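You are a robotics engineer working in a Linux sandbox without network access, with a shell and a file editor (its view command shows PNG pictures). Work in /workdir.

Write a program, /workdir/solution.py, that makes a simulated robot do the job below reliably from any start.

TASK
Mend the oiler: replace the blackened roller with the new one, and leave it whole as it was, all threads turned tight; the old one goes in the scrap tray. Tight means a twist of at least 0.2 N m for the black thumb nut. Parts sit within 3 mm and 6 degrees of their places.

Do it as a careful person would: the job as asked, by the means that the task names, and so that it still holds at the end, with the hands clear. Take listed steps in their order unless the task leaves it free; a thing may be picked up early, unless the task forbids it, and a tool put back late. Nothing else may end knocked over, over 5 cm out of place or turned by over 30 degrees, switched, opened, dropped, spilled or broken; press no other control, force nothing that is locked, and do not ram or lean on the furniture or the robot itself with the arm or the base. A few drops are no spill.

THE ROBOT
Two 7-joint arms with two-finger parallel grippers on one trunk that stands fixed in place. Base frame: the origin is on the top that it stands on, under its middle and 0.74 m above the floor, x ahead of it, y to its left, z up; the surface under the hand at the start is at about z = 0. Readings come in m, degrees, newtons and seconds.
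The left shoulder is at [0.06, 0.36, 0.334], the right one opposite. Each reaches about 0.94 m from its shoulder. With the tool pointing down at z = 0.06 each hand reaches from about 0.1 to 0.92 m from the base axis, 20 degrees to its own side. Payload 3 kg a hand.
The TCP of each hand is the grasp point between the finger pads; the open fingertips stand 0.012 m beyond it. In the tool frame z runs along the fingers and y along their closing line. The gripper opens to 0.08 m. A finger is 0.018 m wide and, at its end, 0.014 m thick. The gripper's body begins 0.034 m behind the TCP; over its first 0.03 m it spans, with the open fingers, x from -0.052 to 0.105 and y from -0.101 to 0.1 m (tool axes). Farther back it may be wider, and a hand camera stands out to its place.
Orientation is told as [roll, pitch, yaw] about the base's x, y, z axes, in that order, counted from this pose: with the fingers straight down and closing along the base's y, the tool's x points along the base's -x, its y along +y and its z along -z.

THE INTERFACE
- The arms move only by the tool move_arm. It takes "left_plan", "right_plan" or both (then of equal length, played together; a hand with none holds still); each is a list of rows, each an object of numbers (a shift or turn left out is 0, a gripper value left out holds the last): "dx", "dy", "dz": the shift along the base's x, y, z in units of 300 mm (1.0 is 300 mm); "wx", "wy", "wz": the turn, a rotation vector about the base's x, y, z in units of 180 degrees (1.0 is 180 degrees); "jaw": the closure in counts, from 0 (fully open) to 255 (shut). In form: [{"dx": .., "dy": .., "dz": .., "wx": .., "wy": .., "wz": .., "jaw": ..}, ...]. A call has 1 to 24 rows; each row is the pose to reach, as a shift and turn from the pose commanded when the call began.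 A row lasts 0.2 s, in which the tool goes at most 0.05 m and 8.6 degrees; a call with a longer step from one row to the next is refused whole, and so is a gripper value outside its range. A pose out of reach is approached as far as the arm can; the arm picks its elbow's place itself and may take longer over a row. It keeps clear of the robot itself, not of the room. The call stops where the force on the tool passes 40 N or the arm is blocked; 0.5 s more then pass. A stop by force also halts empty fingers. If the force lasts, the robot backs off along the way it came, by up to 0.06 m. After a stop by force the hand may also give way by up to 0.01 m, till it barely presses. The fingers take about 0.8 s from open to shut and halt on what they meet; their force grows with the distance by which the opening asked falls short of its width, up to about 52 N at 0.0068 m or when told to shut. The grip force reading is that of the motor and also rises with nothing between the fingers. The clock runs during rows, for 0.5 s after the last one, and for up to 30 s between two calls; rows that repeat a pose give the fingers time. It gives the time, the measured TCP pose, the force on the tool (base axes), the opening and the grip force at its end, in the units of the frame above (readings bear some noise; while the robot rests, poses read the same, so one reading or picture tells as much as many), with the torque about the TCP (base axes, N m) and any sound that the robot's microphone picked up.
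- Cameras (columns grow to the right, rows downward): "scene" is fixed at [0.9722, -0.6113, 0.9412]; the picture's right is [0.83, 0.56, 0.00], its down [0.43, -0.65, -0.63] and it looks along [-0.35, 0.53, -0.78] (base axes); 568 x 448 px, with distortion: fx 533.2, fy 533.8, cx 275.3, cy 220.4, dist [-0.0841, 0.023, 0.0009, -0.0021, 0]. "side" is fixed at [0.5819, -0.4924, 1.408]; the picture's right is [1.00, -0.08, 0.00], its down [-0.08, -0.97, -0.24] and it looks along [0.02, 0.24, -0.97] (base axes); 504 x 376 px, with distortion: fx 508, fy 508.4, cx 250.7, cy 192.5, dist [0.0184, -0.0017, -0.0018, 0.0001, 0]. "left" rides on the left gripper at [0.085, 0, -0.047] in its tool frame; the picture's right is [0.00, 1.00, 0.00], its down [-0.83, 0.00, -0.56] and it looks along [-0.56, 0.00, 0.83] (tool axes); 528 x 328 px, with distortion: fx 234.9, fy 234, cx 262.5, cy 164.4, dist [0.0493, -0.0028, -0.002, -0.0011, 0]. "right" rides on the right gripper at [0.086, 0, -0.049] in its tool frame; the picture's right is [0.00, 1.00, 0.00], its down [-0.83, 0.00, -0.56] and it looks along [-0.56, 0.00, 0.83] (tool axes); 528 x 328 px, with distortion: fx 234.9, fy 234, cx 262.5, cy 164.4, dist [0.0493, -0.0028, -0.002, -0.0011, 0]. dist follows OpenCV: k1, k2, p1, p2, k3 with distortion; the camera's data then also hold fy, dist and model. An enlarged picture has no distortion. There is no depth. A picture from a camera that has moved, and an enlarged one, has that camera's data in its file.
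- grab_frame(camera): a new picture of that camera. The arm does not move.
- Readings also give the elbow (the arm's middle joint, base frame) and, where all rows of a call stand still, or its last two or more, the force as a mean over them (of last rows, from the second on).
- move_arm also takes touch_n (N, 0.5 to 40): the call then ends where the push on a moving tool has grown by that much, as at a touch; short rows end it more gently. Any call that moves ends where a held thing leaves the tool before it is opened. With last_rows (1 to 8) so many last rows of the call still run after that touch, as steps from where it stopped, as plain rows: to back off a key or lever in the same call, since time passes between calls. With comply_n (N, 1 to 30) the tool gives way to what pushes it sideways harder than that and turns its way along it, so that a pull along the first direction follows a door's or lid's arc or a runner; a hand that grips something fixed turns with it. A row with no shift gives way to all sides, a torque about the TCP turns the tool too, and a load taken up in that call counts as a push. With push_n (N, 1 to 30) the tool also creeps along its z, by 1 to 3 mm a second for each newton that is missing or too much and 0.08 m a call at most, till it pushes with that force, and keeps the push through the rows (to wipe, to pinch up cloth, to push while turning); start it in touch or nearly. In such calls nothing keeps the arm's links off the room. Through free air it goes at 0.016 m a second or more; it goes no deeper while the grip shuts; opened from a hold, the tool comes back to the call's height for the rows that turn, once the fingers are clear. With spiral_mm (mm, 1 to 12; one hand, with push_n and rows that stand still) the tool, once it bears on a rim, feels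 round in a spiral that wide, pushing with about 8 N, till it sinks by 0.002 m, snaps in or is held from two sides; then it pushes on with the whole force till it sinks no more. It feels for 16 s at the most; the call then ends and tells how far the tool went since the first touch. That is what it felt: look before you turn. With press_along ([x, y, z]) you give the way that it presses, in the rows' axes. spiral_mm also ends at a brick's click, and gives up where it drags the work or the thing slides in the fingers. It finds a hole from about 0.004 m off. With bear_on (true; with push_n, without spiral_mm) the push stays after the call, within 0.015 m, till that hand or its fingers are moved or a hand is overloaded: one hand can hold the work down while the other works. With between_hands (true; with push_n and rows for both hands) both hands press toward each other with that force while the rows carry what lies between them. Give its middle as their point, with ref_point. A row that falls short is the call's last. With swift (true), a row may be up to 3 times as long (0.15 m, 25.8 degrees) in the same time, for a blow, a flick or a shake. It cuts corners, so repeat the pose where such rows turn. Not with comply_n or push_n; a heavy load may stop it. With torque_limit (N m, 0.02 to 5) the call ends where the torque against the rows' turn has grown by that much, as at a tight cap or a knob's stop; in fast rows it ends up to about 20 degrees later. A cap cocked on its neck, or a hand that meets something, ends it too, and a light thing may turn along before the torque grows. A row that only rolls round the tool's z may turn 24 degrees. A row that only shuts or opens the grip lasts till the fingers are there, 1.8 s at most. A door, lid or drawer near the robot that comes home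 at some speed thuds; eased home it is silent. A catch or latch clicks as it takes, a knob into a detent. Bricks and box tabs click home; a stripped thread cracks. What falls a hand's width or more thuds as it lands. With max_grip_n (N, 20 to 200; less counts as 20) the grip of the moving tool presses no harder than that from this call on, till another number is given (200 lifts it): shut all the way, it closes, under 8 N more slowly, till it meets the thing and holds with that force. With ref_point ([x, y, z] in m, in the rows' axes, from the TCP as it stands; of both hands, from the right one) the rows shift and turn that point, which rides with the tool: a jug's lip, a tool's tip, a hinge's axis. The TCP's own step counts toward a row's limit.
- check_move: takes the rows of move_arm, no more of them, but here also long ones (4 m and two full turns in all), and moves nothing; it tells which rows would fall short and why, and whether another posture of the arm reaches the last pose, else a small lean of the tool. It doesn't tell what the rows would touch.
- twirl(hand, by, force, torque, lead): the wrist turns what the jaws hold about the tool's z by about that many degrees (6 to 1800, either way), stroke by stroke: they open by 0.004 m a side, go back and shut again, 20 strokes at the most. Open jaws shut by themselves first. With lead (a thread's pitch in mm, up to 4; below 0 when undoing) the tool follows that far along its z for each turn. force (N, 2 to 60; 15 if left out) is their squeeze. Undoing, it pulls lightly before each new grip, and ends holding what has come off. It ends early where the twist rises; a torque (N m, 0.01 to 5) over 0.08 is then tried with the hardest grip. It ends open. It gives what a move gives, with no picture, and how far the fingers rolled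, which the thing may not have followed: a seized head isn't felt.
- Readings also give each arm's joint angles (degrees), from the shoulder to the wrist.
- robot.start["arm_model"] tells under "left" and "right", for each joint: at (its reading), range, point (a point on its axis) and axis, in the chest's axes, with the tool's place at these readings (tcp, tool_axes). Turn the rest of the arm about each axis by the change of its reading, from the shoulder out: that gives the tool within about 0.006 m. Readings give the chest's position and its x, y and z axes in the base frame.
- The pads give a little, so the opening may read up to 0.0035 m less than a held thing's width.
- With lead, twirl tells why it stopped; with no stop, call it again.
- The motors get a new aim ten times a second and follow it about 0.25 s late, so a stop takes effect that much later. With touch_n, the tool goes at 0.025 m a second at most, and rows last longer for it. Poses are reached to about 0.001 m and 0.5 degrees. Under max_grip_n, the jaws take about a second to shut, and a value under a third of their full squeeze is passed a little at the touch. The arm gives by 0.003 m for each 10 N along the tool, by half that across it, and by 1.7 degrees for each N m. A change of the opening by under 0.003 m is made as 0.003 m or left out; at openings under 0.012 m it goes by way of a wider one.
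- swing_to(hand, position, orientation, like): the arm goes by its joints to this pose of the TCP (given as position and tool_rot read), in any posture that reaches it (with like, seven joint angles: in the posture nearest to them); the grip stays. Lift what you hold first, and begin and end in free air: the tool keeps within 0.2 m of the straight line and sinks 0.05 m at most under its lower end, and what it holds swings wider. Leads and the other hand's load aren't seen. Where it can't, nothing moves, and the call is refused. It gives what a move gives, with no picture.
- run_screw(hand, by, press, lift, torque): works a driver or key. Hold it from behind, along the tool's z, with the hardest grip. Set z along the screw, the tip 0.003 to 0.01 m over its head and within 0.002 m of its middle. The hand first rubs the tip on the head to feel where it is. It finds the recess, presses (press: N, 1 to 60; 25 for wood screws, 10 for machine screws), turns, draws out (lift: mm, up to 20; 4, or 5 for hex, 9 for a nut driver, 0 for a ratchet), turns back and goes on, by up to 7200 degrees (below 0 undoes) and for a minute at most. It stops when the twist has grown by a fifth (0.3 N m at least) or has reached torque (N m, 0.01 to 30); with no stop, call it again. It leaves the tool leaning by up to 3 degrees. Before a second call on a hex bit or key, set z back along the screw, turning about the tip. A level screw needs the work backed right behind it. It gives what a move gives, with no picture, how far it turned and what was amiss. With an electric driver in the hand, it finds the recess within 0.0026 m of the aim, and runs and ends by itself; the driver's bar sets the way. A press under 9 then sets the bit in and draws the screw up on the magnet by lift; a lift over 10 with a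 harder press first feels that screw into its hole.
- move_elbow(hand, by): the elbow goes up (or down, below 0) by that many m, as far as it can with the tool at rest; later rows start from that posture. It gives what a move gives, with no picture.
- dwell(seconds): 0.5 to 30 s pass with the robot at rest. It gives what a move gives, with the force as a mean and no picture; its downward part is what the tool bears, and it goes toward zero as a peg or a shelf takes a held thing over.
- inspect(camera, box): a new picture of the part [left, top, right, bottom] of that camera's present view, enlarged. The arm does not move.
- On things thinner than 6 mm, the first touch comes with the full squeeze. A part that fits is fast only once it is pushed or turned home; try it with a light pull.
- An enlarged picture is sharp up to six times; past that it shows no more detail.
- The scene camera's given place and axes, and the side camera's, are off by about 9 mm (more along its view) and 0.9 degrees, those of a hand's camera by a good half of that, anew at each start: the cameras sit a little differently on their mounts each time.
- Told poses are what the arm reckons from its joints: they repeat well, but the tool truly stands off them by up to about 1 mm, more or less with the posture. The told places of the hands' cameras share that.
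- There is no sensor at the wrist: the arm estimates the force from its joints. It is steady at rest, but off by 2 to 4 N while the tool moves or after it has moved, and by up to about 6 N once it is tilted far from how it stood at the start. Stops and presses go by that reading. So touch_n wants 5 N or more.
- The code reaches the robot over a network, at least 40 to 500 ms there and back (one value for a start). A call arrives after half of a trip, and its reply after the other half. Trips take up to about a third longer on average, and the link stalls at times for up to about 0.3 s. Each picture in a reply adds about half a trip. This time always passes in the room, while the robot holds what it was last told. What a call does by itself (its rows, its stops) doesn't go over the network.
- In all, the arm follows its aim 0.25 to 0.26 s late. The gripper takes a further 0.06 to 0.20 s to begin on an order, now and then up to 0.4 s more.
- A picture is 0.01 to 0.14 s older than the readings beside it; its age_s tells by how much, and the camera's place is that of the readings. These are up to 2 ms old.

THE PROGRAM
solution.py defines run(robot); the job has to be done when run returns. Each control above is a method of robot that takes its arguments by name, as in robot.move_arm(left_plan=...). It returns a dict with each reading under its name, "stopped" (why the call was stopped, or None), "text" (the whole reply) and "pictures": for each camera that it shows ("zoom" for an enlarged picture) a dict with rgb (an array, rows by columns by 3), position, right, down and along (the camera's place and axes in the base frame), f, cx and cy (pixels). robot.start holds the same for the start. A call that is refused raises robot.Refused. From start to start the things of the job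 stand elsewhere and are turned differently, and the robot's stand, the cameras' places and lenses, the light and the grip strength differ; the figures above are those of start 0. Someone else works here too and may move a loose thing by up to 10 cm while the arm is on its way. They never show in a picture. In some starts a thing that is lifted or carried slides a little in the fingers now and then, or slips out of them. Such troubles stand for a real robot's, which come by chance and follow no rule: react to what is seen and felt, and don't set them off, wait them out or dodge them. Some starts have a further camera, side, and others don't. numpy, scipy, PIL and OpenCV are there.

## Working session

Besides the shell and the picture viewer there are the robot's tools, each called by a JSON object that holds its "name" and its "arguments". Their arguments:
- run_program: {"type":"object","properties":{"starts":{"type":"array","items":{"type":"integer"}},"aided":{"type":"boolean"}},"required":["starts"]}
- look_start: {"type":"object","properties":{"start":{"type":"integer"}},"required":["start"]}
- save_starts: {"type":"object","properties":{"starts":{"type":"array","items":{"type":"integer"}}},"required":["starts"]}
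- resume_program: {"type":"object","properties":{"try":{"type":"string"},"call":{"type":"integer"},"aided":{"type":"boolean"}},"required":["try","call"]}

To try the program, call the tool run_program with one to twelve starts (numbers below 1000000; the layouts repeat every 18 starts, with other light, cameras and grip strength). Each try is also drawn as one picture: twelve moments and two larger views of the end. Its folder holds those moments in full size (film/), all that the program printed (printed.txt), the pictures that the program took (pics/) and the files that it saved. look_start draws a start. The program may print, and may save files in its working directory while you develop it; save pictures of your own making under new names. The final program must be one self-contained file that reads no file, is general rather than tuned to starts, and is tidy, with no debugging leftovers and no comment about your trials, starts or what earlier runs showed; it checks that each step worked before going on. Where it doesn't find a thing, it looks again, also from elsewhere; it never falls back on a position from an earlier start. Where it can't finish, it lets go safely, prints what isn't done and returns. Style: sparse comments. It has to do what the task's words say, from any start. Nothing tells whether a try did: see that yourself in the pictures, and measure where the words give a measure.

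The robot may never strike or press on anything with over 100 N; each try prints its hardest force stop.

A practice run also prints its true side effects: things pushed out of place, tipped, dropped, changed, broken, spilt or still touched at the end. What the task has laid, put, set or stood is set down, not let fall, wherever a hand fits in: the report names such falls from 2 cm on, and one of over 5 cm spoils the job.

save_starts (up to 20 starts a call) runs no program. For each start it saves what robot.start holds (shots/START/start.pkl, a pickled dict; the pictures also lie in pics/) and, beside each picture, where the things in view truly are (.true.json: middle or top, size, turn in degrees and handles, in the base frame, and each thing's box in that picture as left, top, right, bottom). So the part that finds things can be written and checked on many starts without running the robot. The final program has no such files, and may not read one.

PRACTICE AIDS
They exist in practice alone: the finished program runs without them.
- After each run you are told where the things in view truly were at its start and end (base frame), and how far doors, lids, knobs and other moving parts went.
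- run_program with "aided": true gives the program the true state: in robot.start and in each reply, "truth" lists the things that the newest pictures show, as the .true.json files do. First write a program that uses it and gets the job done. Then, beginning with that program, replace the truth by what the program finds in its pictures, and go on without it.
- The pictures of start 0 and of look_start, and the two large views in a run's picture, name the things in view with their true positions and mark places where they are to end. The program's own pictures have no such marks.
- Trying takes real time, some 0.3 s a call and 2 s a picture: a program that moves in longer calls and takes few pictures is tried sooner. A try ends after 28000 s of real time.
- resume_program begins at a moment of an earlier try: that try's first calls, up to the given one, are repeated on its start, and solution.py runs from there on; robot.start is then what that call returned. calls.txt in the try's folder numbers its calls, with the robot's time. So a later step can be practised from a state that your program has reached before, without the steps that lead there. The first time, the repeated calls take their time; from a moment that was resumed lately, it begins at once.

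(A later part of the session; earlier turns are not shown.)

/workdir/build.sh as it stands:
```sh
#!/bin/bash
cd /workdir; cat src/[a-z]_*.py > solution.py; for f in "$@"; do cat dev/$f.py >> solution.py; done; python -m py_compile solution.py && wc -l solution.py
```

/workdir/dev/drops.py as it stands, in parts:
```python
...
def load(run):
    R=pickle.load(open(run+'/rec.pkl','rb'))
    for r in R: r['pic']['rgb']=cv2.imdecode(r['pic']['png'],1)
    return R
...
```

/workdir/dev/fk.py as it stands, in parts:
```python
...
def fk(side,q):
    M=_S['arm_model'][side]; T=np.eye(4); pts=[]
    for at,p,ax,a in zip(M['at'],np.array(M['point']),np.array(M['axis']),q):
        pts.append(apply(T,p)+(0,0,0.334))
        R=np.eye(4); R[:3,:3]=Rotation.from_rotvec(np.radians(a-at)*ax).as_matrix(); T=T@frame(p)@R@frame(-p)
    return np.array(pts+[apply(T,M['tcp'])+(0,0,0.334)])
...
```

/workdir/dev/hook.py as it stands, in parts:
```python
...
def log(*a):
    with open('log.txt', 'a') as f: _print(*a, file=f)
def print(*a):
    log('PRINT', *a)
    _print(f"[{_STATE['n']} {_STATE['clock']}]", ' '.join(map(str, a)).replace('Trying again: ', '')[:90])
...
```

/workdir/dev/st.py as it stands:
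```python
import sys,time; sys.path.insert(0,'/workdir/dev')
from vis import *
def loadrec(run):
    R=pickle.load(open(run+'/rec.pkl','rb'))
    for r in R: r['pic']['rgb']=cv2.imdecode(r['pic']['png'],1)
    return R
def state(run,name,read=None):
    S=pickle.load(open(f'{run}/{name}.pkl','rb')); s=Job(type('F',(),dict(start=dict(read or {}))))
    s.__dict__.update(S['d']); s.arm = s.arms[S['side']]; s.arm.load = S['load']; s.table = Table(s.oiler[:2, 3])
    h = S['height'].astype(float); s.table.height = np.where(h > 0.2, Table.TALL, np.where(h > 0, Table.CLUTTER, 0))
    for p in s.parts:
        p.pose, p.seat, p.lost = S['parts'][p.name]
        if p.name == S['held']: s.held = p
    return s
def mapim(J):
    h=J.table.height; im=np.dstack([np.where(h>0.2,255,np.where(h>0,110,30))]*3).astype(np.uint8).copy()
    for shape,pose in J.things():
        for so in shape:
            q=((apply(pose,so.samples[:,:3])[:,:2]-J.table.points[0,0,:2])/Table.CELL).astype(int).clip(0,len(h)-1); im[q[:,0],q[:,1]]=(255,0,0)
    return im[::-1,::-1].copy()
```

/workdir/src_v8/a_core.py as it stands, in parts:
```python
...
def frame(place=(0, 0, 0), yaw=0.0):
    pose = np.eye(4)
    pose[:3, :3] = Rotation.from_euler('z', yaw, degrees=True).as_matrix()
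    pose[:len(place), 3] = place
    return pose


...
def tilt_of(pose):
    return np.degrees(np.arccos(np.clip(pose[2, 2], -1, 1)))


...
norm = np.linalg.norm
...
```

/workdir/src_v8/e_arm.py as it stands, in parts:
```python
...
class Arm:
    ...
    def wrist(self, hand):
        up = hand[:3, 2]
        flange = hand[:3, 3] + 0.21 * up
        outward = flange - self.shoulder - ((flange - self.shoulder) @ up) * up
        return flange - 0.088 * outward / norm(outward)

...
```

{"name": "run_program", "arguments": {"starts": [334,307], "aided": true}}

```text
start 334: the program ran to its end; ended at 388 s after 139 calls; force stops 0; side effects: none; picture: runs/047_start334/film.png
truly, at the start (base frame, m): new roller middle [0.608, -0.248, 0.015], turned -175.0 degrees; yellow upper roller middle [0.5, -0.145, 0.06], turned 0.0 degrees; oiler bridge middle [0.5, -0.145, 0.115], turned 0.0 degrees; black thumb nut middle [0.443, -0.163, 0.107], turned 0.0 degrees; black thumb nut middle [0.557, -0.127, 0.107], turned 0.0 degrees; blackened roller middle [0.5, -0.145, 0.03], turned 0.0 degrees; scrap tray top [0.765, -0.03, 0.004], turned 0.0 degrees; oiler leaflet middle [0.422, 0.22, 0.133], turned 14.0 degrees; scrap tray middle [0.765, -0.03, 0.015], turned 0.0 degrees; grey parts tray middle [0.235, -0.075, 0.008], turned 0.0 degrees
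truly, at the end (base frame, m): new roller middle [0.608, -0.248, 0.015], turned -175.0 degrees; yellow upper roller middle [0.386, -0.289, 0.015], turned 45.0 degrees; red wick bar middle [0.553, -0.352, 0.008], turned 20.0 degrees; oiler bridge middle [0.529, 0.004, 0.023], turned -26.0 degrees; black thumb nut middle [0.469, -0.31, 0.007], turned -136.0 degrees; black thumb nut middle [0.725, -0.309, 0.007], turned -133.0 degrees; blackened roller middle [0.5, -0.145, 0.03], turned 0.0 degrees; scrap tray top [0.765, -0.03, 0.004], turned 0.0 degrees; grey parts tray middle [0.235, -0.075, 0.008], turned 0.0 degrees
[98 285.3] nothing bears the bridge there
[118 337.0] nothing bears the wick bar there
end 139 387.4

start 307: the program ran to its end; ended at 419 s after 155 calls; force stops 0; side effects: none; picture: runs/047_start307/film.png
truly, at the start (base frame, m): new roller middle [0.371, 0.229, 0.015], turned -165.0 degrees; yellow upper roller middle [0.6, 0.145, 0.06], turned -180.0 degrees; red wick bar middle [0.6, 0.145, 0.082], turned -180.0 degrees; oiler bridge middle [0.6, 0.145, 0.115], turned 180.0 degrees; black thumb nut middle [0.657, 0.163, 0.107], turned -180.0 degrees; black thumb nut middle [0.543, 0.127, 0.107], turned -180.0 degrees; blackened roller middle [0.6, 0.145, 0.03], turned -180.0 degrees; scrap tray top [0.335, 0.03, 0.004], turned -180.0 degrees; oiler leaflet middle [0.517, -0.231, 0.133], turned 174.0 degrees; wooden roller rest middle [0.36, 0.16, 0.016], turned -180.0 degrees
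truly, at the end (base frame, m): new roller middle [0.371, 0.229, 0.015], turned -165.0 degrees; yellow upper roller middle [0.651, 0.019, 0.015], turned 135.0 degrees; red wick bar middle [0.559, 0.003, 0.008], turned -59.0 degrees; oiler bridge middle [0.6, 0.295, 0.023], turned 126.0 degrees; black thumb nut middle [0.72, 0.266, 0.007], turned -92.0 degrees; black thumb nut middle [0.525, 0.25, 0.007], turned -63.0 degrees; blackened roller middle [0.6, 0.145, 0.03], turned -180.0 degrees; scrap tray top [0.335, 0.03, 0.004], turned -180.0 degrees; oiler leaflet middle [0.517, -0.231, 0.133], turned 174.0 degrees; grey parts tray middle [0.865, 0.075, 0.008], turned -180.0 degrees; scrap tray middle [0.335, 0.03, 0.015], turned -180.0 degrees; wooden roller rest middle [0.36, 0.16, 0.016], turned -180.0 degrees
[52 148.8] the part slipped out of the fingers
[113 320.4] the bridge could not be set down there
[133 365.9] the wick bar could not be set down there
end 155 418.6
```

```bash
cd /workdir && ./build.sh && awk 'length>125' solution.py; cp -r src src_v9; cp solution.py final_v4.py; diff final_v3.py final_v4.py | grep -c '^[<>]'
```

```text
1517 solution.py
38
```

{"name": "run_program", "arguments": {"starts": [339,340,341,342,343,344,345,346,347,348,349,350]}}

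```text
start 339: the program ran to its end; ended at 798 s after 390 calls; force stops 1, the hardest at 40 N; side effects: none; picture: runs/048_start339/film.png
truly, at the start (base frame, m): new roller middle [0.619, -0.24, 0.015], turned -37.0 degrees; yellow upper roller middle [0.6, -0.145, 0.06], turned 0.0 degrees; oiler bridge middle [0.6, -0.145, 0.115], turned 0.0 degrees; black thumb nut middle [0.543, -0.163, 0.107], turned 0.0 degrees; black thumb nut middle [0.657, -0.127, 0.107], turned 0.0 degrees; blackened roller middle [0.6, -0.145, 0.03], turned 0.0 degrees; scrap tray top [0.798, -0.058, 0.004], turned -175.0 degrees; oiler leaflet middle [0.657, 0.238, 0.133], turned 4.0 degrees; grey parts tray middle [0.335, -0.075, 0.008], turned 0.0 degrees; scrap tray middle [0.798, -0.058, 0.015], turned -175.0 degrees
truly, at the end (base frame, m): new roller middle [0.6, -0.145, 0.03], turned 180.0 degrees; yellow upper roller middle [0.601, -0.145, 0.06], turned 0.0 degrees; oiler bridge middle [0.599, -0.145, 0.115], turned 0.0 degrees; black thumb nut middle [0.543, -0.163, 0.107], turned 70.0 degrees; black thumb nut middle [0.657, -0.127, 0.107], turned 18.0 degrees; blackened roller middle [0.788, -0.058, 0.019], turned 6.0 degrees; scrap tray top [0.798, -0.058, 0.004], turned -175.0 degrees; grey parts tray middle [0.335, -0.075, 0.008], turned 0.0 degrees; scrap tray middle [0.798, -0.058, 0.015], turned -175.0 degrees; wooden roller rest middle [0.84, -0.16, 0.016], turned 0.0 degrees
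Trying again: the part slipped out of the fingers

start 340: the program ran to its end; ended at 1283 s after 591 calls; force stops 0; side effects: none; picture: runs/048_start340/film.png
truly, at the start (base frame, m): new roller middle [0.606, -0.243, 0.015], turned -17.0 degrees; yellow upper roller middle [0.5, -0.145, 0.06], turned 0.0 degrees; red wick bar middle [0.5, -0.145, 0.082], turned 0.0 degrees; oiler bridge middle [0.5, -0.145, 0.115], turned 0.0 degrees; black thumb nut middle [0.443, -0.163, 0.107], turned 0.0 degrees; black thumb nut middle [0.557, -0.127, 0.107], turned 0.0 degrees; blackened roller middle [0.5, -0.145, 0.03], turned 0.0 degrees; scrap tray top [0.765, -0.03, 0.004], turned 0.0 degrees; oiler leaflet middle [0.517, 0.198, 0.133], turned -8.0 degrees; scrap tray middle [0.765, -0.03, 0.015], turned 0.0 degrees
truly, at the end (base frame, m): new roller middle [0.501, -0.145, 0.03], turned -180.0 degrees; yellow upper roller middle [0.5, -0.145, 0.06], turned 0.0 degrees; oiler bridge middle [0.501, -0.145, 0.115], turned 0.0 degrees; black thumb nut middle [0.443, -0.163, 0.107], turned 35.0 degrees; black thumb nut middle [0.557, -0.127, 0.107], turned 34.0 degrees; blackened roller middle [0.765, -0.028, 0.019], turned 0.0 degrees; scrap tray top [0.765, -0.03, 0.004], turned 0.0 degrees; grey parts tray middle [0.235, -0.075, 0.008], turned 0.0 degrees; wooden roller rest middle [0.74, -0.16, 0.016], turned 0.0 degrees; oiler leaflet middle [0.517, 0.198, 0.133], turned -8.0 degrees
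Trying again: the part slipped out of the fingers
Trying again: the part slipped out of the fingers
Trying again: stopped in row 5 (right hand): the arm was blocked (forearm on something outside); the commanded pose is now the measured one
Trying again: stopped in row 5 (right hand): the arm was blocked (forearm on something outside); the commanded pose is now the measured one
Trying again: stopped in row 5 (right hand): the arm was blocked; the commanded pose is now the measured one
Trying again: stopped in row 5 (right hand): the arm was blocked (forearm on something outside); the commanded pose is now the measured one
Trying again: stopped in row 5 (right hand): the arm was blocked (forearm on something outside); the commanded pose is now the measured one
Trying again: stopped in row 5 (right hand): the arm was blocked (forearm on something outside); the commanded pose is now the measured one

start 341: the program ran to its end; ended at 776 s after 384 calls; force stops 0; side effects: none; picture: runs/048_start341/film.png
truly, at the start (base frame, m): new roller middle [0.774, -0.366, 0.015], turned -148.0 degrees; yellow upper roller middle [0.5, -0.145, 0.06], turned 0.0 degrees; oiler bridge middle [0.5, -0.145, 0.115], turned 0.0 degrees; black thumb nut middle [0.443, -0.163, 0.107], turned 0.0 degrees; black thumb nut middle [0.557, -0.127, 0.107], turned 0.0 degrees; blackened roller middle [0.5, -0.145, 0.03], turned 0.0 degrees; scrap tray top [0.765, -0.03, 0.004], turned 0.0 degrees; oiler leaflet middle [0.487, 0.228, 0.133], turned -17.0 degrees; scrap tray middle [0.765, -0.03, 0.015], turned 0.0 degrees; wooden roller rest middle [0.722, -0.216, 0.016], turned -3.0 degrees; grey parts tray middle [0.235, -0.075, 0.008], turned 0.0 degrees
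truly, at the end (base frame, m): new roller middle [0.499, -0.145, 0.03], turned -180.0 degrees; yellow upper roller middle [0.5, -0.145, 0.06], turned 0.0 degrees; oiler bridge middle [0.5, -0.146, 0.115], turned 0.0 degrees; black thumb nut middle [0.443, -0.163, 0.107], turned -55.0 degrees; black thumb nut middle [0.557, -0.127, 0.107], turned -100.0 degrees; blackened roller middle [0.765, -0.029, 0.019], turned -180.0 degrees; scrap tray top [0.765, -0.03, 0.004], turned 0.0 degrees; grey parts tray middle [0.235, -0.075, 0.008], turned 0.0 degrees; wooden roller rest middle [0.722, -0.216, 0.016], turned -3.0 degrees; oiler leaflet middle [0.487, 0.228, 0.133], turned -17.0 degrees

start 342: the program ran to its end; ended at 1044 s after 539 calls; force stops 0; side effects: none; picture: runs/048_start342/film.png
truly, at the start (base frame, m): new roller middle [0.684, -0.265, 0.015], turned -55.0 degrees; yellow upper roller middle [0.6, -0.145, 0.06], turned 0.0 degrees; oiler bridge middle [0.6, -0.145, 0.115], turned 0.0 degrees; black thumb nut middle [0.543, -0.163, 0.107], turned 0.0 degrees; black thumb nut middle [0.657, -0.127, 0.107], turned 0.0 degrees; blackened roller middle [0.6, -0.145, 0.03], turned 0.0 degrees; scrap tray top [0.865, -0.03, 0.004], turned 0.0 degrees; oiler leaflet middle [0.597, 0.222, 0.133], turned -11.0 degrees; wooden roller rest middle [0.782, -0.231, 0.016], turned -16.0 degrees; grey parts tray middle [0.335, -0.075, 0.008], turned 0.0 degrees
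truly, at the end (base frame, m): new roller middle [0.6, -0.145, 0.03], turned -180.0 degrees; yellow upper roller middle [0.6, -0.145, 0.06], turned 0.0 degrees; oiler bridge middle [0.6, -0.146, 0.115], turned 0.0 degrees; black thumb nut middle [0.543, -0.163, 0.107], turned 99.0 degrees; black thumb nut middle [0.657, -0.127, 0.107], turned -131.0 degrees; blackened roller middle [0.854, -0.028, 0.019], turned 0.0 degrees; scrap tray top [0.865, -0.03, 0.004], turned 0.0 degrees; grey parts tray middle [0.335, -0.075, 0.008], turned 0.0 degrees; wooden roller rest middle [0.783, -0.231, 0.016], turned -16.0 degrees; oiler leaflet middle [0.597, 0.222, 0.133], turned -11.0 degrees
Trying again: the part slipped out of the fingers
Trying again: the part slipped out of the fingers
Trying again: the part slipped out of the fingers
Trying again: the fingers did not get all the way down
Trying again: the bridge is no longer seen in its place

start 343: the program ran to its end; ended at 728 s after 363 calls; force stops 0; side effects: none; picture: runs/048_start343/film.png
truly, at the start (base frame, m): new roller middle [0.371, 0.229, 0.015], turned -165.0 degrees; yellow upper roller middle [0.6, 0.145, 0.06], turned -180.0 degrees; red wick bar middle [0.6, 0.145, 0.082], turned -180.0 degrees; oiler bridge middle [0.6, 0.145, 0.115], turned 180.0 degrees; black thumb nut middle [0.657, 0.163, 0.107], turned -180.0 degrees; black thumb nut middle [0.543, 0.127, 0.107], turned -180.0 degrees; blackened roller middle [0.6, 0.145, 0.03], turned -180.0 degrees; scrap tray top [0.335, 0.03, 0.004], turned -180.0 degrees; oiler leaflet middle [0.517, -0.231, 0.133], turned 174.0 degrees; scrap tray middle [0.335, 0.03, 0.015], turned -180.0 degrees; wooden roller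 rest middle [0.36, 0.16, 0.016], turned -180.0 degrees
truly, at the end (base frame, m): new roller middle [0.6, 0.145, 0.03], turned -180.0 degrees; yellow upper roller middle [0.6, 0.145, 0.06], turned -180.0 degrees; red wick bar middle [0.601, 0.145, 0.082], turned 180.0 degrees; oiler bridge middle [0.6, 0.145, 0.115], turned -180.0 degrees; black thumb nut middle [0.657, 0.163, 0.107], turned 71.0 degrees; black thumb nut middle [0.543, 0.127, 0.107], turned -118.0 degrees; blackened roller middle [0.324, 0.03, 0.019], turned -1.0 degrees; scrap tray top [0.335, 0.03, 0.004], turned -180.0 degrees; wooden roller rest middle [0.36, 0.16, 0.016], turned -180.0 degrees; scrap tray middle [0.335, 0.03, 0.015], turned -180.0 degrees; oiler leaflet middle [0.517, -0.231, 0.133], turned 174.0 degrees; grey parts tray middle [0.865, 0.075, 0.008], turned -180.0 degrees

start 344: the program ran to its end; ended at 776 s after 368 calls; force stops 0; side effects: none; picture: runs/048_start344/film.png
truly, at the start (base frame, m): new roller middle [0.607, -0.323, 0.015], turned 15.0 degrees; yellow upper roller middle [0.5, -0.145, 0.06], turned 0.0 degrees; oiler bridge middle [0.5, -0.145, 0.115], turned 0.0 degrees; black thumb nut middle [0.443, -0.163, 0.107], turned 0.0 degrees; black thumb nut middle [0.557, -0.127, 0.107], turned 0.0 degrees; blackened roller middle [0.5, -0.145, 0.03], turned 0.0 degrees; scrap tray top [0.765, -0.03, 0.004], turned 0.0 degrees; oiler leaflet middle [0.595, 0.244, 0.133], turned 13.0 degrees; scrap tray middle [0.765, -0.03, 0.015], turned 0.0 degrees; wooden roller rest middle [0.696, -0.276, 0.016], turned -4.0 degrees
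truly, at the end (base frame, m): new roller middle [0.5, -0.145, 0.03], turned 180.0 degrees; yellow upper roller middle [0.499, -0.145, 0.06], turned 0.0 degrees; red wick bar middle [0.501, -0.145, 0.082], turned 0.0 degrees; oiler bridge middle [0.5, -0.146, 0.115], turned 0.0 degrees; black thumb nut middle [0.443, -0.163, 0.107], turned 19.0 degrees; black thumb nut middle [0.557, -0.127, 0.107], turned -85.0 degrees; blackened roller middle [0.756, -0.029, 0.019], turned 180.0 degrees; scrap tray top [0.765, -0.03, 0.004], turned 0.0 degrees; wooden roller rest middle [0.696, -0.276, 0.016], turned -4.0 degrees; scrap tray middle [0.765, -0.03, 0.015], turned 0.0 degrees; oiler leaflet middle [0.595, 0.244, 0.133], turned 13.0 degrees; grey parts tray middle [0.235, -0.075, 0.008], turned 0.0 degrees

start 345: the program ran to its end; ended at 1622 s after 707 calls; force stops 0; side effects: none; picture: runs/048_start345/film.png
truly, at the start (base frame, m): new roller middle [0.351, 0.293, 0.015], turned 75.0 degrees; yellow upper roller middle [0.6, 0.145, 0.06], turned -180.0 degrees; red wick bar middle [0.6, 0.145, 0.082], turned -180.0 degrees; oiler bridge middle [0.6, 0.145, 0.115], turned 180.0 degrees; black thumb nut middle [0.657, 0.163, 0.107], turned -180.0 degrees; black thumb nut middle [0.543, 0.127, 0.107], turned -180.0 degrees; blackened roller middle [0.6, 0.145, 0.03], turned -180.0 degrees; scrap tray top [0.419, 0.05, 0.004], turned -178.0 degrees; oiler leaflet middle [0.608, -0.196, 0.133], turned 170.0 degrees; wooden roller rest middle [0.447, 0.318, 0.016], turned -150.0 degrees; scrap tray middle [0.419, 0.05, 0.015], turned -178.0 degrees
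truly, at the end (base frame, m): new roller middle [0.6, 0.145, 0.03], turned 0.0 degrees; yellow upper roller middle [0.6, 0.145, 0.06], turned -180.0 degrees; oiler bridge middle [0.6, 0.145, 0.115], turned 180.0 degrees; black thumb nut middle [0.657, 0.163, 0.107], turned 140.0 degrees; black thumb nut middle [0.543, 0.127, 0.107], turned 36.0 degrees; blackened roller middle [0.409, 0.051, 0.019], turned 2.0 degrees; scrap tray top [0.419, 0.05, 0.004], turned -179.0 degrees; scrap tray middle [0.419, 0.05, 0.015], turned -179.0 degrees; wooden roller rest middle [0.447, 0.318, 0.016], turned -150.0 degrees; oiler leaflet middle [0.608, -0.196, 0.133], turned 170.0 degrees; grey parts tray middle [0.865, 0.075, 0.008], turned -180.0 degrees
Trying again: the part slipped out of the fingers
Trying again: the second thumb nut first had to be pushed into the open
Trying again: the part slipped out of the fingers
Trying again: the part slipped out of the fingers
Trying again: the bridge is no longer seen in its place
Trying again: the part slipped out of the fingers
Trying again: the second thumb nut first had to be pushed into the open
Trying again: the part slipped out of the fingers

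start 346: the program ran to its end; ended at 834 s after 427 calls; force stops 0; side effects: none; picture: runs/048_start346/film.png
truly, at the start (base frame, m): new roller middle [0.56, -0.07, 0.015], turned -165.0 degrees; yellow upper roller middle [0.6, -0.145, 0.06], turned 0.0 degrees; red wick bar middle [0.6, -0.145, 0.082], turned 0.0 degrees; oiler bridge middle [0.6, -0.145, 0.115], turned 0.0 degrees; black thumb nut middle [0.543, -0.163, 0.107], turned 0.0 degrees; black thumb nut middle [0.657, -0.127, 0.107], turned 0.0 degrees; blackened roller middle [0.6, -0.145, 0.03], turned 0.0 degrees; scrap tray top [0.865, -0.03, 0.004], turned 0.0 degrees; oiler leaflet middle [0.475, 0.226, 0.133], turned -10.0 degrees; scrap tray middle [0.865, -0.03, 0.015], turned 0.0 degrees; grey parts tray middle [0.335, -0.075, 0.008], turned 0.0 degrees
truly, at the end (base frame, m): new roller middle [0.601, -0.145, 0.03], turned -180.0 degrees; yellow upper roller middle [0.6, -0.145, 0.06], turned 0.0 degrees; oiler bridge middle [0.6, -0.145, 0.115], turned 0.0 degrees; black thumb nut middle [0.543, -0.163, 0.107], turned 126.0 degrees; black thumb nut middle [0.657, -0.127, 0.107], turned -69.0 degrees; blackened roller middle [0.855, -0.029, 0.019], turned 0.0 degrees; scrap tray top [0.865, -0.03, 0.004], turned 0.0 degrees; grey parts tray middle [0.335, -0.075, 0.008], turned 0.0 degrees; wooden roller rest middle [0.84, -0.16, 0.016], turned 0.0 degrees; oiler leaflet middle [0.475, 0.226, 0.133], turned -10.0 degrees
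Trying again: the part slipped out of the fingers
Trying again: the part slipped out of the fingers

start 347: the program ran to its end; ended at 808 s after 391 calls; force stops 0; side effects: none; picture: runs/048_start347/film.png
truly, at the start (base frame, m): new roller middle [0.641, -0.248, 0.015], turned 148.0 degrees; yellow upper roller middle [0.5, -0.145, 0.06], turned 0.0 degrees; oiler bridge middle [0.5, -0.145, 0.115], turned 0.0 degrees; black thumb nut middle [0.443, -0.163, 0.107], turned 0.0 degrees; black thumb nut middle [0.557, -0.127, 0.107], turned 0.0 degrees; blackened roller middle [0.5, -0.145, 0.03], turned 0.0 degrees; scrap tray top [0.765, -0.03, 0.004], turned 0.0 degrees; oiler leaflet middle [0.395, 0.24, 0.133], turned 9.0 degrees; scrap tray middle [0.765, -0.03, 0.015], turned 0.0 degrees
truly, at the end (base frame, m): new roller middle [0.5, -0.145, 0.03], turned 180.0 degrees; yellow upper roller middle [0.5, -0.145, 0.06], turned 0.0 degrees; oiler bridge middle [0.499, -0.144, 0.115], turned 0.0 degrees; black thumb nut middle [0.443, -0.163, 0.107], turned -39.0 degrees; black thumb nut middle [0.557, -0.127, 0.107], turned -79.0 degrees; blackened roller middle [0.755, -0.03, 0.019], turned 0.0 degrees; scrap tray top [0.765, -0.03, 0.004], turned 0.0 degrees; wooden roller rest middle [0.74, -0.16, 0.016], turned 0.0 degrees; scrap tray middle [0.765, -0.03, 0.015], turned 0.0 degrees; grey parts tray middle [0.235, -0.075, 0.008], turned 0.0 degrees
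Trying again: the part slipped out of the fingers

start 348: the program ran to its end; ended at 870 s after 408 calls; force stops 0; side effects: none; picture: runs/048_start348/film.png
truly, at the start (base frame, m): new roller middle [0.582, -0.203, 0.015], turned 5.0 degrees; yellow upper roller middle [0.5, -0.145, 0.06], turned 0.0 degrees; oiler bridge middle [0.5, -0.145, 0.115], turned 0.0 degrees; black thumb nut middle [0.443, -0.163, 0.107], turned 0.0 degrees; black thumb nut middle [0.557, -0.127, 0.107], turned 0.0 degrees; blackened roller middle [0.5, -0.145, 0.03], turned 0.0 degrees; scrap tray top [0.765, -0.03, 0.004], turned 0.0 degrees; oiler leaflet middle [0.505, 0.209, 0.133], turned -4.0 degrees; scrap tray middle [0.765, -0.03, 0.015], turned 0.0 degrees; wooden roller rest middle [0.74, -0.16, 0.016], turned 0.0 degrees
truly, at the end (base frame, m): new roller middle [0.501, -0.145, 0.03], turned 0.0 degrees; yellow upper roller middle [0.5, -0.145, 0.06], turned 0.0 degrees; oiler bridge middle [0.501, -0.145, 0.115], turned 0.0 degrees; black thumb nut middle [0.443, -0.163, 0.107], turned 19.0 degrees; black thumb nut middle [0.557, -0.127, 0.107], turned -68.0 degrees; blackened roller middle [0.765, -0.029, 0.019], turned 0.0 degrees; scrap tray top [0.765, -0.03, 0.004], turned 0.0 degrees; grey parts tray middle [0.235, -0.075, 0.008], turned 0.0 degrees; wooden roller rest middle [0.74, -0.16, 0.016], turned 0.0 degrees; oiler leaflet middle [0.505, 0.209, 0.133], turned -4.0 degrees
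Trying again: the part slipped out of the fingers

start 349: the program ran to its end; ended at 846 s after 420 calls; force stops 0; side effects: none; picture: runs/048_start349/film.png
truly, at the start (base frame, m): new roller middle [0.677, -0.231, 0.015], turned -145.0 degrees; yellow upper roller middle [0.6, -0.145, 0.06], turned 0.0 degrees; red wick bar middle [0.6, -0.145, 0.082], turned 0.0 degrees; oiler bridge middle [0.6, -0.145, 0.115], turned 0.0 degrees; black thumb nut middle [0.543, -0.163, 0.107], turned 0.0 degrees; black thumb nut middle [0.657, -0.127, 0.107], turned 0.0 degrees; blackened roller middle [0.6, -0.145, 0.03], turned 0.0 degrees; scrap tray top [0.865, -0.03, 0.004], turned 0.0 degrees; oiler leaflet middle [0.662, 0.199, 0.133], turned 10.0 degrees; grey parts tray middle [0.335, -0.075, 0.008], turned 0.0 degrees
truly, at the end (base frame, m): new roller middle [0.6, -0.145, 0.03], turned 180.0 degrees; yellow upper roller middle [0.6, -0.145, 0.06], turned 0.0 degrees; red wick bar middle [0.6, -0.145, 0.082], turned 0.0 degrees; oiler bridge middle [0.601, -0.145, 0.115], turned 0.0 degrees; black thumb nut middle [0.543, -0.163, 0.107], turned 160.0 degrees; black thumb nut middle [0.657, -0.127, 0.107], turned 80.0 degrees; blackened roller middle [0.855, -0.028, 0.019], turned 0.0 degrees; scrap tray top [0.865, -0.03, 0.004], turned 0.0 degrees; grey parts tray middle [0.335, -0.075, 0.008], turned 0.0 degrees; wooden roller rest middle [0.84, -0.16, 0.016], turned 0.0 degrees; oiler leaflet middle [0.662, 0.199, 0.133], turned 10.0 degrees

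start 350: the program ran to its end; ended at 793 s after 422 calls; force stops 0; side effects: none; picture: runs/048_start350/film.png
truly, at the start (base frame, m): new roller middle [0.581, -0.211, 0.015], turned -11.0 degrees; yellow upper roller middle [0.55, -0.145, 0.06], turned 0.0 degrees; red wick bar middle [0.55, -0.145, 0.082], turned 0.0 degrees; oiler bridge middle [0.55, -0.145, 0.115], turned 0.0 degrees; black thumb nut middle [0.493, -0.163, 0.107], turned 0.0 degrees; black thumb nut middle [0.607, -0.127, 0.107], turned 0.0 degrees; blackened roller middle [0.55, -0.145, 0.03], turned 0.0 degrees; scrap tray top [0.815, -0.03, 0.004], turned 0.0 degrees; oiler leaflet middle [0.465, 0.169, 0.133], turned 0.0 degrees; scrap tray middle [0.815, -0.03, 0.015], turned 0.0 degrees; wooden roller rest middle [0.79, -0.16, 0.016], turned 0.0 degrees
truly, at the end (base frame, m): new roller middle [0.55, -0.145, 0.03], turned -180.0 degrees; yellow upper roller middle [0.55, -0.145, 0.06], turned 0.0 degrees; red wick bar middle [0.55, -0.145, 0.082], turned 0.0 degrees; oiler bridge middle [0.551, -0.144, 0.115], turned 0.0 degrees; black thumb nut middle [0.493, -0.163, 0.107], turned -114.0 degrees; black thumb nut middle [0.607, -0.127, 0.107], turned 83.0 degrees; blackened roller middle [0.805, -0.03, 0.019], turned -1.0 degrees; scrap tray top [0.815, -0.03, 0.004], turned 0.0 degrees; grey parts tray middle [0.285, -0.075, 0.008], turned 0.0 degrees; oiler leaflet middle [0.465, 0.169, 0.133], turned 0.0 degrees; wooden roller rest middle [0.79, -0.16, 0.016], turned 0.0 degrees
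Trying again: the first thumb nut is no longer seen in its place
```

```bash
cd /workdir && ls runs/048_start340/film; python - <<'EOF'
import glob,json
r='048_start340'
L=[l.split() for l in open(f'runs/{r}/calls.txt') if l[0].isdigit()]
t=[0]+[float(l[1]) for l in L]
P=[json.load(open(f))['position'] for f in sorted(glob.glob(f'runs/{r}/pics/*.json')) if '/000_' not in f]
N=[f.split('/')[-1][:3] for f in sorted(glob.glob(f'runs/{r}/pics/*.json')) if '/000_' not in f]
k=0;out=''
for i,l in enumerate(L):
    if l[-1]=='grab_frame': out+=f'\n[{i+1} {t[i+1]:.0f}s #{N[k]} {P[k][0]:.2f},{P[k][1]:.2f},{P[k][2]:.2f}]'; k+=1
    else: out+=f' {t[i+1]-t[i]:.0f}'
lines=out.split('\n')
print('\n'.join(l[:70] for l in lines[9:] if True)[:5200])
EOF
```

```text
00_0s.png
01_48s.png
02_90s.png
03_134s.png
04_193s.png
05_268s.png
06_416s.png
07_589s.png
08_788s.png
09_962s.png
10_1134s.png
11_1283s.png
[22 42s #027 0.42,-0.06,0.26] 6 2 1 3 4 4 4 3 4 4 4 4 4 4 4 4 4 4 4 1 
[49 126s #066 0.53,-0.37,0.21] 2 4 1 2 5 1 1 1 1 3 4 4 3 4 4 4 3 4 4 3
[82 216s #107 0.60,-0.40,0.21] 2 4 1 2 2 1 1 1 3 1 2 4
[95 241s #123 0.80,-0.38,0.21] 2 4 1 2 3 1 1 1 3 1 2 6
[108 268s #138 0.35,-0.34,0.21] 2 4 1 3 2 1 1 1 3 2 1 1 1 2 2
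[124 296s #155 0.46,-0.07,0.26] 3
[126 299s #158 0.42,-0.18,0.26] 3
[128 303s #160 0.54,-0.22,0.26] 3
[130 306s #162 0.58,-0.11,0.26] 9 1 1 1 1 1 3 2 2 4
[141 332s #174 0.49,-0.09,0.21] 2 4 1 2 3 1 2 1 1 1 4 1 2 2 3
[157 362s #192 0.64,-0.16,0.27] 4
[159 366s #194 0.67,-0.03,0.21] 2 3 2 2
[164 376s #200 0.67,-0.03,0.21] 3
[166 379s #202 0.51,-0.21,0.21] 2 1 2
[170 384s #206 0.51,-0.21,0.11] 1 1 3 1 2 5 2 1
[179 401s #216 0.60,-0.14,0.17] 1 5 2 2
[184 412s #221 0.60,-0.14,0.21] 4
[186 416s #224 0.49,-0.10,0.21] 2 1 2
[190 421s #228 0.49,-0.09,0.11] 1 1 1 3 2 2 3 1
[199 436s #237 0.60,-0.14,0.17] 1 4 1 2
[204 445s #243 0.59,-0.14,0.21] 5
[206 450s #245 0.35,-0.34,0.21] 2 1 2
[210 455s #249 0.35,-0.34,0.10] 1 3 1 2 4 1
[217 468s #257 0.59,-0.14,0.16] 1 1 3 1 2
[223 476s #263 0.59,-0.14,0.21] 4
[225 480s #265 0.80,-0.38,0.21] 2 1 1
[229 485s #269 0.80,-0.38,0.13] 2 1 4 1 2 3 1
[237 498s #278 0.50,-0.23,0.21] 2 3 1 2
[242 505s #283 0.50,-0.23,0.21] 3
[244 508s #285 0.51,-0.39,0.21] 2 1 2
[248 512s #289 0.51,-0.39,0.10] 1 1 1 3 1 2 1 2 1 4
[259 530s #301 0.65,-0.32,0.26] 3
[261 533s #303 0.57,-0.41,0.26] 3
[263 537s #305 0.47,-0.33,0.26] 3
[265 540s #307 0.55,-0.24,0.26] 13 1 2 1 2 2 2
[273 562s #316 0.55,-0.27,0.26] 3
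[275 566s #318 0.47,-0.36,0.26] 3
[277 569s #320 0.55,-0.44,0.26] 3
[279 572s #322 0.64,-0.35,0.26] 17 4 1 2 1 2 2 2
[288 602s #332 0.55,-0.27,0.26] 3
[290 606s #334 0.47,-0.36,0.26] 3
[292 609s #336 0.55,-0.44,0.26] 3
[294 612s #338 0.64,-0.35,0.26] 16 4 1 2 1 2 2 2
[303 641s #348 0.55,-0.27,0.26] 3
[305 644s #350 0.47,-0.36,0.26] 3
[307 648s #352 0.55,-0.44,0.26] 3
[309 651s #354 0.64,-0.35,0.26] 17 4 1 2 1 2 2 2
[318 681s #364 0.55,-0.27,0.26] 3
[320 685s #366 0.47,-0.36,0.26] 3
[322 688s #368 0.55,-0.44,0.26] 3
[324 692s #370 0.64,-0.35,0.26] 16 4 1 2 1 2 2 2
[333 721s #380 0.55,-0.27,0.26] 3
[335 724s #382 0.47,-0.36,0.26] 3
[337 728s #384 0.55,-0.44,0.26] 3
[339 731s #386 0.64,-0.35,0.26] 17 4 1 2 1 2 1 2
[348 761s #396 0.55,-0.27,0.26] 3
[350 764s #398 0.47,-0.36,0.26] 3
[352 767s #400 0.55,-0.44,0.26] 3
[354 771s #402 0.64,-0.35,0.26] 16 1 2 1 1 3 1 2 5
[364 804s #413 0.73,-0.31,0.17] 2 3 2 2 1 1
[371 816s #420 0.72,-0.28,0.26] 3
[373 819s #422 0.64,-0.38,0.26] 3
[375 822s #424 0.55,-0.31,0.26] 3
[377 826s #426 0.62,-0.21,0.26] 14 1 2 1 1 3 1 2 6
[387 858s #437 0.59,-0.31,0.26] 2 4 1 2 2 3
[394 872s #444 0.61,-0.22,0.26] 3
[396 876s #446 0.53,-0.32,0.26] 3
[398 879s #448 0.63,-0.40,0.26] 3
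[400 882s #450 0.70,-0.30,0.26] 17 1 2 1 1 3 1 2 7 2
[411 920s #462 0.59,-0.31,0.26] 2 4 1 2 2 4
[418 934s #469 0.61,-0.22,0.26] 3
[420 938s #471 0.53,-0.32,0.26] 3
[422 941s #473 0.63,-0.40,0.26] 3
[424 944s #475 0.70,-0.30,0.26] 17 2 1 2 1 1 1 3 1 2 6
[436 982s #488 0.61,-0.29,0.26] 2 4 2 2 2 4
[443 997s #495 0.63,-0.21,0.26] 3
[445 1000s #497 0.55,-0.30,0.26] 3
[447 1004s #499 0.65,-0.38,0.26] 3
[449 1007s #501 0.72,-0.28,0.26] 14
[451 1021s #504 0.72,-0.29,0.21] 2 1 2
[455 1026s #508 0.72,-0.29,0.10] 1 3 1 2 2 1
[462 1038s #515 0.64,-0.09,0.19] 1 1 1 2 1 1
[469 1046s #522 0.64,-0.09,0.21] 1
[471 1047s #524 0.64,-0.09,0.21] 1 1 1 1 3 4 3 4 4 4 3 4 4 4 4 4 3 4 3
[519 1146s #574 0.47,-0.12,0.21] 3
[521 1148s #576 0.41,-0.25,0.21] 2 1 2
[525 1153s #580 0.41,-0.25,0.12] 1 1 4 1 2 5 3 1
[534 1172s #589 0.52,-0.12,0.19] 1 1 2 1 2
[540 1179s #595 0.52,-0.12,0.21] 1
[542 1180s #597 0.52,-0.12,0.21] 1 1 1 3 4 3 4 3 4 4 4 4 4 4 4 4 4 4 4
[589 1280s #646 0.36,-0.16,0.21] 1 2
```

```bash
cd /workdir && cat > solution.py <<'EOF'
def run(robot):
    r = robot.start
    print({k: v for k, v in r.items() if k.startswith('right')}, r.get('stopped'))
    for camera in ('scene', 'side', 'right', 'left'):
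        try: robot.grab_frame(camera=camera)
        except robot.Refused: pass
    print(r.get('arm_model', {}).get('right'))
EOF
```

```text
(no output)
```

{"name": "resume_program", "arguments": {"try": "runs/048_start340", "call": 269}}

```text
start 340: the program ran to its end; ended at 558 s after 4 calls; force stops 0; side effects: wj oiler bridge is still touched; picture: runs/049_start340/film.png
truly, at the start (base frame, m): new roller middle [0.606, -0.243, 0.015], turned -17.0 degrees; yellow upper roller middle [0.5, -0.145, 0.06], turned 0.0 degrees; red wick bar middle [0.5, -0.145, 0.082], turned 0.0 degrees; oiler bridge middle [0.5, -0.145, 0.115], turned 0.0 degrees; black thumb nut middle [0.443, -0.163, 0.107], turned 0.0 degrees; black thumb nut middle [0.557, -0.127, 0.107], turned 0.0 degrees; blackened roller middle [0.5, -0.145, 0.03], turned 0.0 degrees; scrap tray top [0.765, -0.03, 0.004], turned 0.0 degrees; oiler leaflet middle [0.517, 0.198, 0.133], turned -8.0 degrees; scrap tray middle [0.765, -0.03, 0.015], turned 0.0 degrees
truly, at the end (base frame, m): 
{'right_position': [0.5542, -0.3363, 0.0582], 'right_tool_rot': [-1.2, -27.2, -87.1], 'right_ft_force': [3.6, 1.0, -0.3], 'right_mean force': [3.72, 1.12, -0.3], 'right_ft_torque': [-0.26, 0.56, -0.5], 'right_opening': 0.036, 'right_finger_force': 0.0, 'right_joint angles': [-90.6, -81.7, 107.7, 128.6, 69.1, 55.8, 60.3], 'right_elbow': [0.142, -0.0449, 0.355], "right joints allow a turn about the tool's z of": [60.0, -340.0]} None
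{'at': [-3.4, -20.37, -0.09, 140.8, -0.03, 59.57, -3.51], 'range': [[-164.0, 164.0], [-99.0, 99.0], [-164.0, 164.0], [6.0, 174.0], [-164.0, 164.0], [-33.0, 179.0], [-209.0, 119.0]], 'point': [[0.06, -0.36, 0.0], [0.06, -0.36, 0.0], [-0.0498, -0.3535, 0.2963], [0.0274, -0.3582, 0.325], [0.3996, -0.3808, 0.2017], [0.3996, -0.3808, 0.2017], [0.4874, -0.3862, 0.0947]], 'axis': [[0.0, 0.0, 1.0], [0.0594, 0.9982, 0.0], [-0.3475, 0.0207, 0.9375], [0.0609, 0.9981, 0.0006], [0.8607, -0.0522, -0.5064], [0.0606, 0.9982, 0.0001], [0.0001, 0.0001, -1.0]], 'slides': [False, False, False, False, False, False, False], 'tcp': [0.4875, -0.3861, -0.0053], 'tool_axes': [[-1.0, -0.0006, -0.0001], [-0.0006, 1.0, 0.0001], [0.0001, 0.0001, -1.0]]}
```

```bash
cd /workdir && ./build.sh && cmp solution.py final_v4.py; ls runs/049*/pics; python - <<'EOF'
import cv2,glob,numpy as np
F=sorted(glob.glob('/workdir/runs/049*/pics/*.png'))
ims=[cv2.imread(f) for f in F if 'left' not in f]; ims=[cv2.resize(i,(int(i.shape[1]*520/i.shape[0]),520)) for i in ims]
cv2.imwrite('/tmp/a.png',np.hstack(ims))
EOF
cat dev/fk.py
```

```text
1517 solution.py
314_scene.json
314_scene.png
315_side.json
315_side.png
316_right.json
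316_right.png
317_left.json
317_left.png
import sys,glob; sys.path.insert(0,'/workdir/dev')
from st import *
_S=pickle.load(open(sorted(glob.glob('/workdir/shots/*/start.pkl'))[0],'rb'))
def fk(side,q):
    M=_S['arm_model'][side]; T=np.eye(4); pts=[]
    for at,p,ax,a in zip(M['at'],np.array(M['point']),np.array(M['axis']),q):
        pts.append(apply(T,p)+(0,0,0.334))
        R=np.eye(4); R[:3,:3]=Rotation.from_rotvec(np.radians(a-at)*ax).as_matrix(); T=T@frame(p)@R@frame(-p)
    return np.array(pts+[apply(T,M['tcp'])+(0,0,0.334)])
if __name__=='__main__':
    print(fk('left',[59,82,-66,89,53,56,81]).round(3)[3:]); print(fk('right',[-96,-69,118,131,68,20,33]).round(3)[3:])
```

View /tmp/a.png

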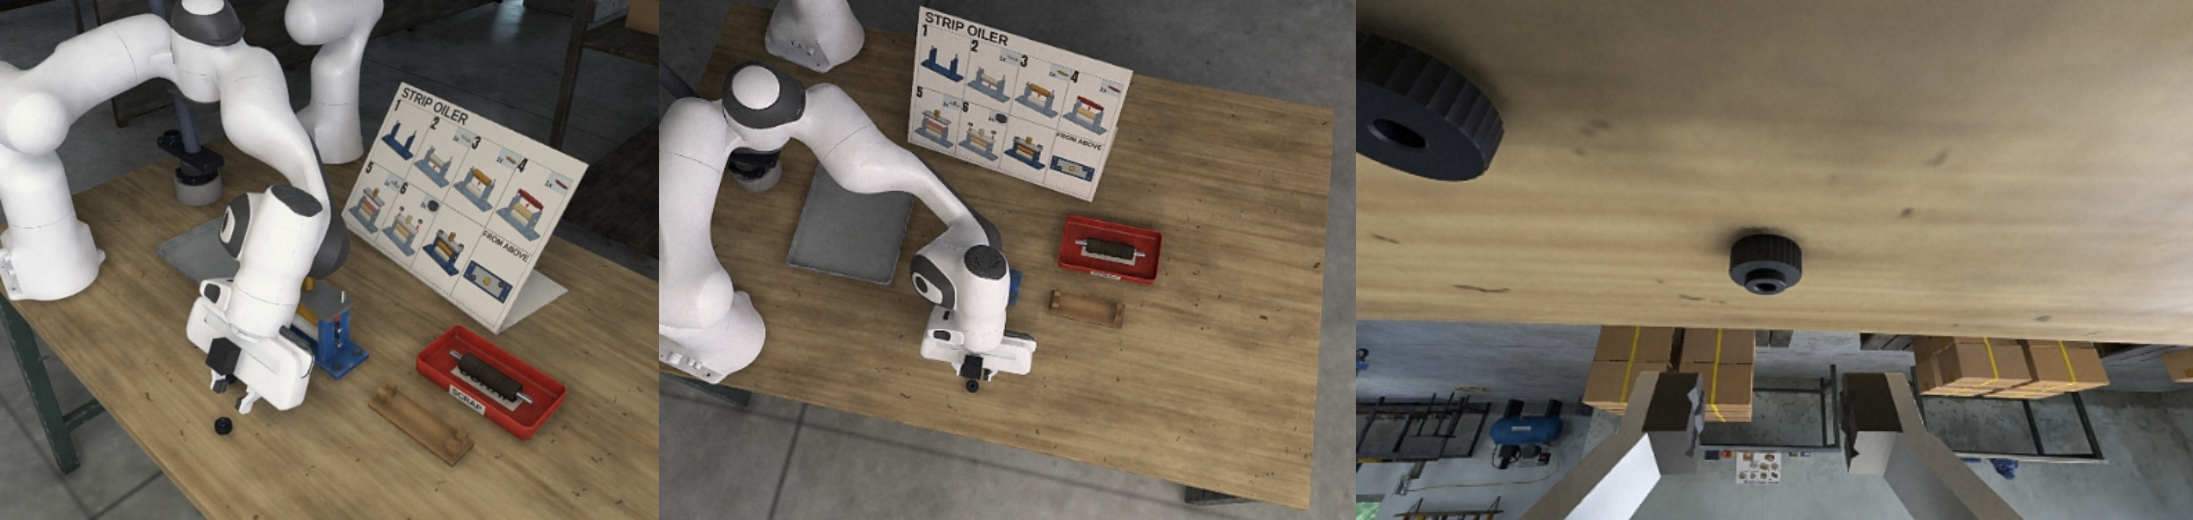

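```bash
cd /workdir && cat > dev/t_wrist.py <<'EOF'
import re; from fk import *
from fk import _S
A={s:Arm(type('F',(),dict(start={})),s) for s in ('left','right')}
def one(side,pos,rot,q):
    H=frame(pos); H[:3,:3]=Rotation.from_euler('xyz',rot,degrees=True).as_matrix(); P=fk(side,q); a=A[side]
    out=H[:3,3]-a.shoulder; out[2]=0; out/=norm(out); side_=np.cross((0,0,1),out)
    w=P[4]-a.shoulder; e=P[3]-a.shoulder; u=w/norm(w); ep=e-(e@u)*u; upv=np.array([0,0,1.])-u[2]*u
    sw=np.degrees(np.arccos(np.clip(ep@upv/norm(ep)/norm(upv),-1,1)))
    return tilt_of(H),np.degrees(np.arcsin(H[:3,2]@side_)),np.degrees(np.arcsin(H[:3,2]@out)),sw,norm(P[4]-a.wrist(H))*1000,(P[4]-a.wrist(H))[2]*1000,P[4][2]*1000,norm(P[-1]-H[:3,3])
if __name__=='__main__':
    print(np.round(one('right',[0.5542,-0.3363,0.0582],[-1.2,-27.2,-87.1],[-90.6,-81.7,107.7,128.6,69.1,55.8,60.3]),1), fk('right',[-90.6,-81.7,107.7,128.6,69.1,55.8,60.3])[3:].round(3))
    rows=[]
    for f in sorted(glob.glob('runs/0[3-4]*/log.txt')):
        for l in open(f):
            m=re.match(r'(\d+) \S+ (\S+) (\[.*?\]) (\[.*?\]) F.*J (\[.*?\])',l)
            if not m or not m[2].endswith(('lower','go')): continue
            pos,rot,q=map(eval,m.groups()[2:])
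            if pos[2]>0.1 and not m[2].endswith('travel>go'): continue
            r=min((one(s,pos,rot,q) for s in A),key=lambda r:r[-1]); rows.append((*r[:-1],pos[2]))
    R=np.array(rows); print(len(R))
    for name,k in (('upright',R[:,0]<5),('along',(R[:,0]>10)&(abs(R[:,1])<8)),('side 8-18',(abs(R[:,1])>8)&(abs(R[:,1])<18)),('side 18-30',(abs(R[:,1])>18)&(abs(R[:,1])<30)),('side>30',abs(R[:,1])>30)):
        print(name,k.sum(),'swivel',np.percentile(R[k,3],[5,50,95,100]).round(),'err',np.percentile(R[k,4],[50,95,100]).round(),'dz',np.percentile(R[k,5],[0,5,50]).round())
EOF
PYTHONPATH=$PYTHONPATH:dev timeout 500 python dev/t_wrist.py; grep -h -i "blocked" runs/0*/printed.txt runs/0*/log.txt | cut -c1-60 | sed -E 's/[0-9.]+//g' | sort | uniq -c; grep -l -i "blocked" runs/0*/printed.txt runs/0*/log.txt
```

```text
[ 27.2  27.2   1.1  76.3  65.8 -32.5 223.7   0. ] [[ 0.142 -0.044  0.355]
 [ 0.475 -0.206  0.224]
 [ 0.475 -0.206  0.224]
 [ 0.554 -0.29   0.147]
 [ 0.554 -0.336  0.058]]
4427
upright 3887 swivel [  1.  14.  55. 168.] err [25. 62. 98.] dz [-13.  -7.  -3.]
along 198 swivel [ 1. 22. 62. 64.] err [ 25.  74. 103.] dz [-15. -11.  -2.]
side 8-18 163 swivel [ 1. 20. 67. 70.] err [ 28.  72. 102.] dz [-23. -12.  -3.]
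side 18-30 60 swivel [ 6. 26. 70. 71.] err [ 47.  86. 200.] dz [-26. -16.   8.]
side>30 68 swivel [ 2. 26. 39. 46.] err [37. 69. 75.] dz [-11.  -9.  15.]
      2   fasten>put_in>pick>take>descend>lower [, 
      2   put_in>park>set_down>lower [, -, 
      1   recover>rise>go [, -, ] [, -
      1   take_off>pick>take>lift>rise>go [, -, 
      2 PRINT Trying again: stopped in row  (right hand): the arm w
      6 Trying again: stopped in row  (right hand): the arm was blo
      2 [ ] stopped in row  (right hand): the arm was blocke
runs/018_start100/printed.txt
runs/048_start340/printed.txt
runs/018_start100/log.txt
runs/021_start80/log.txt
runs/028_start109/log.txt
```

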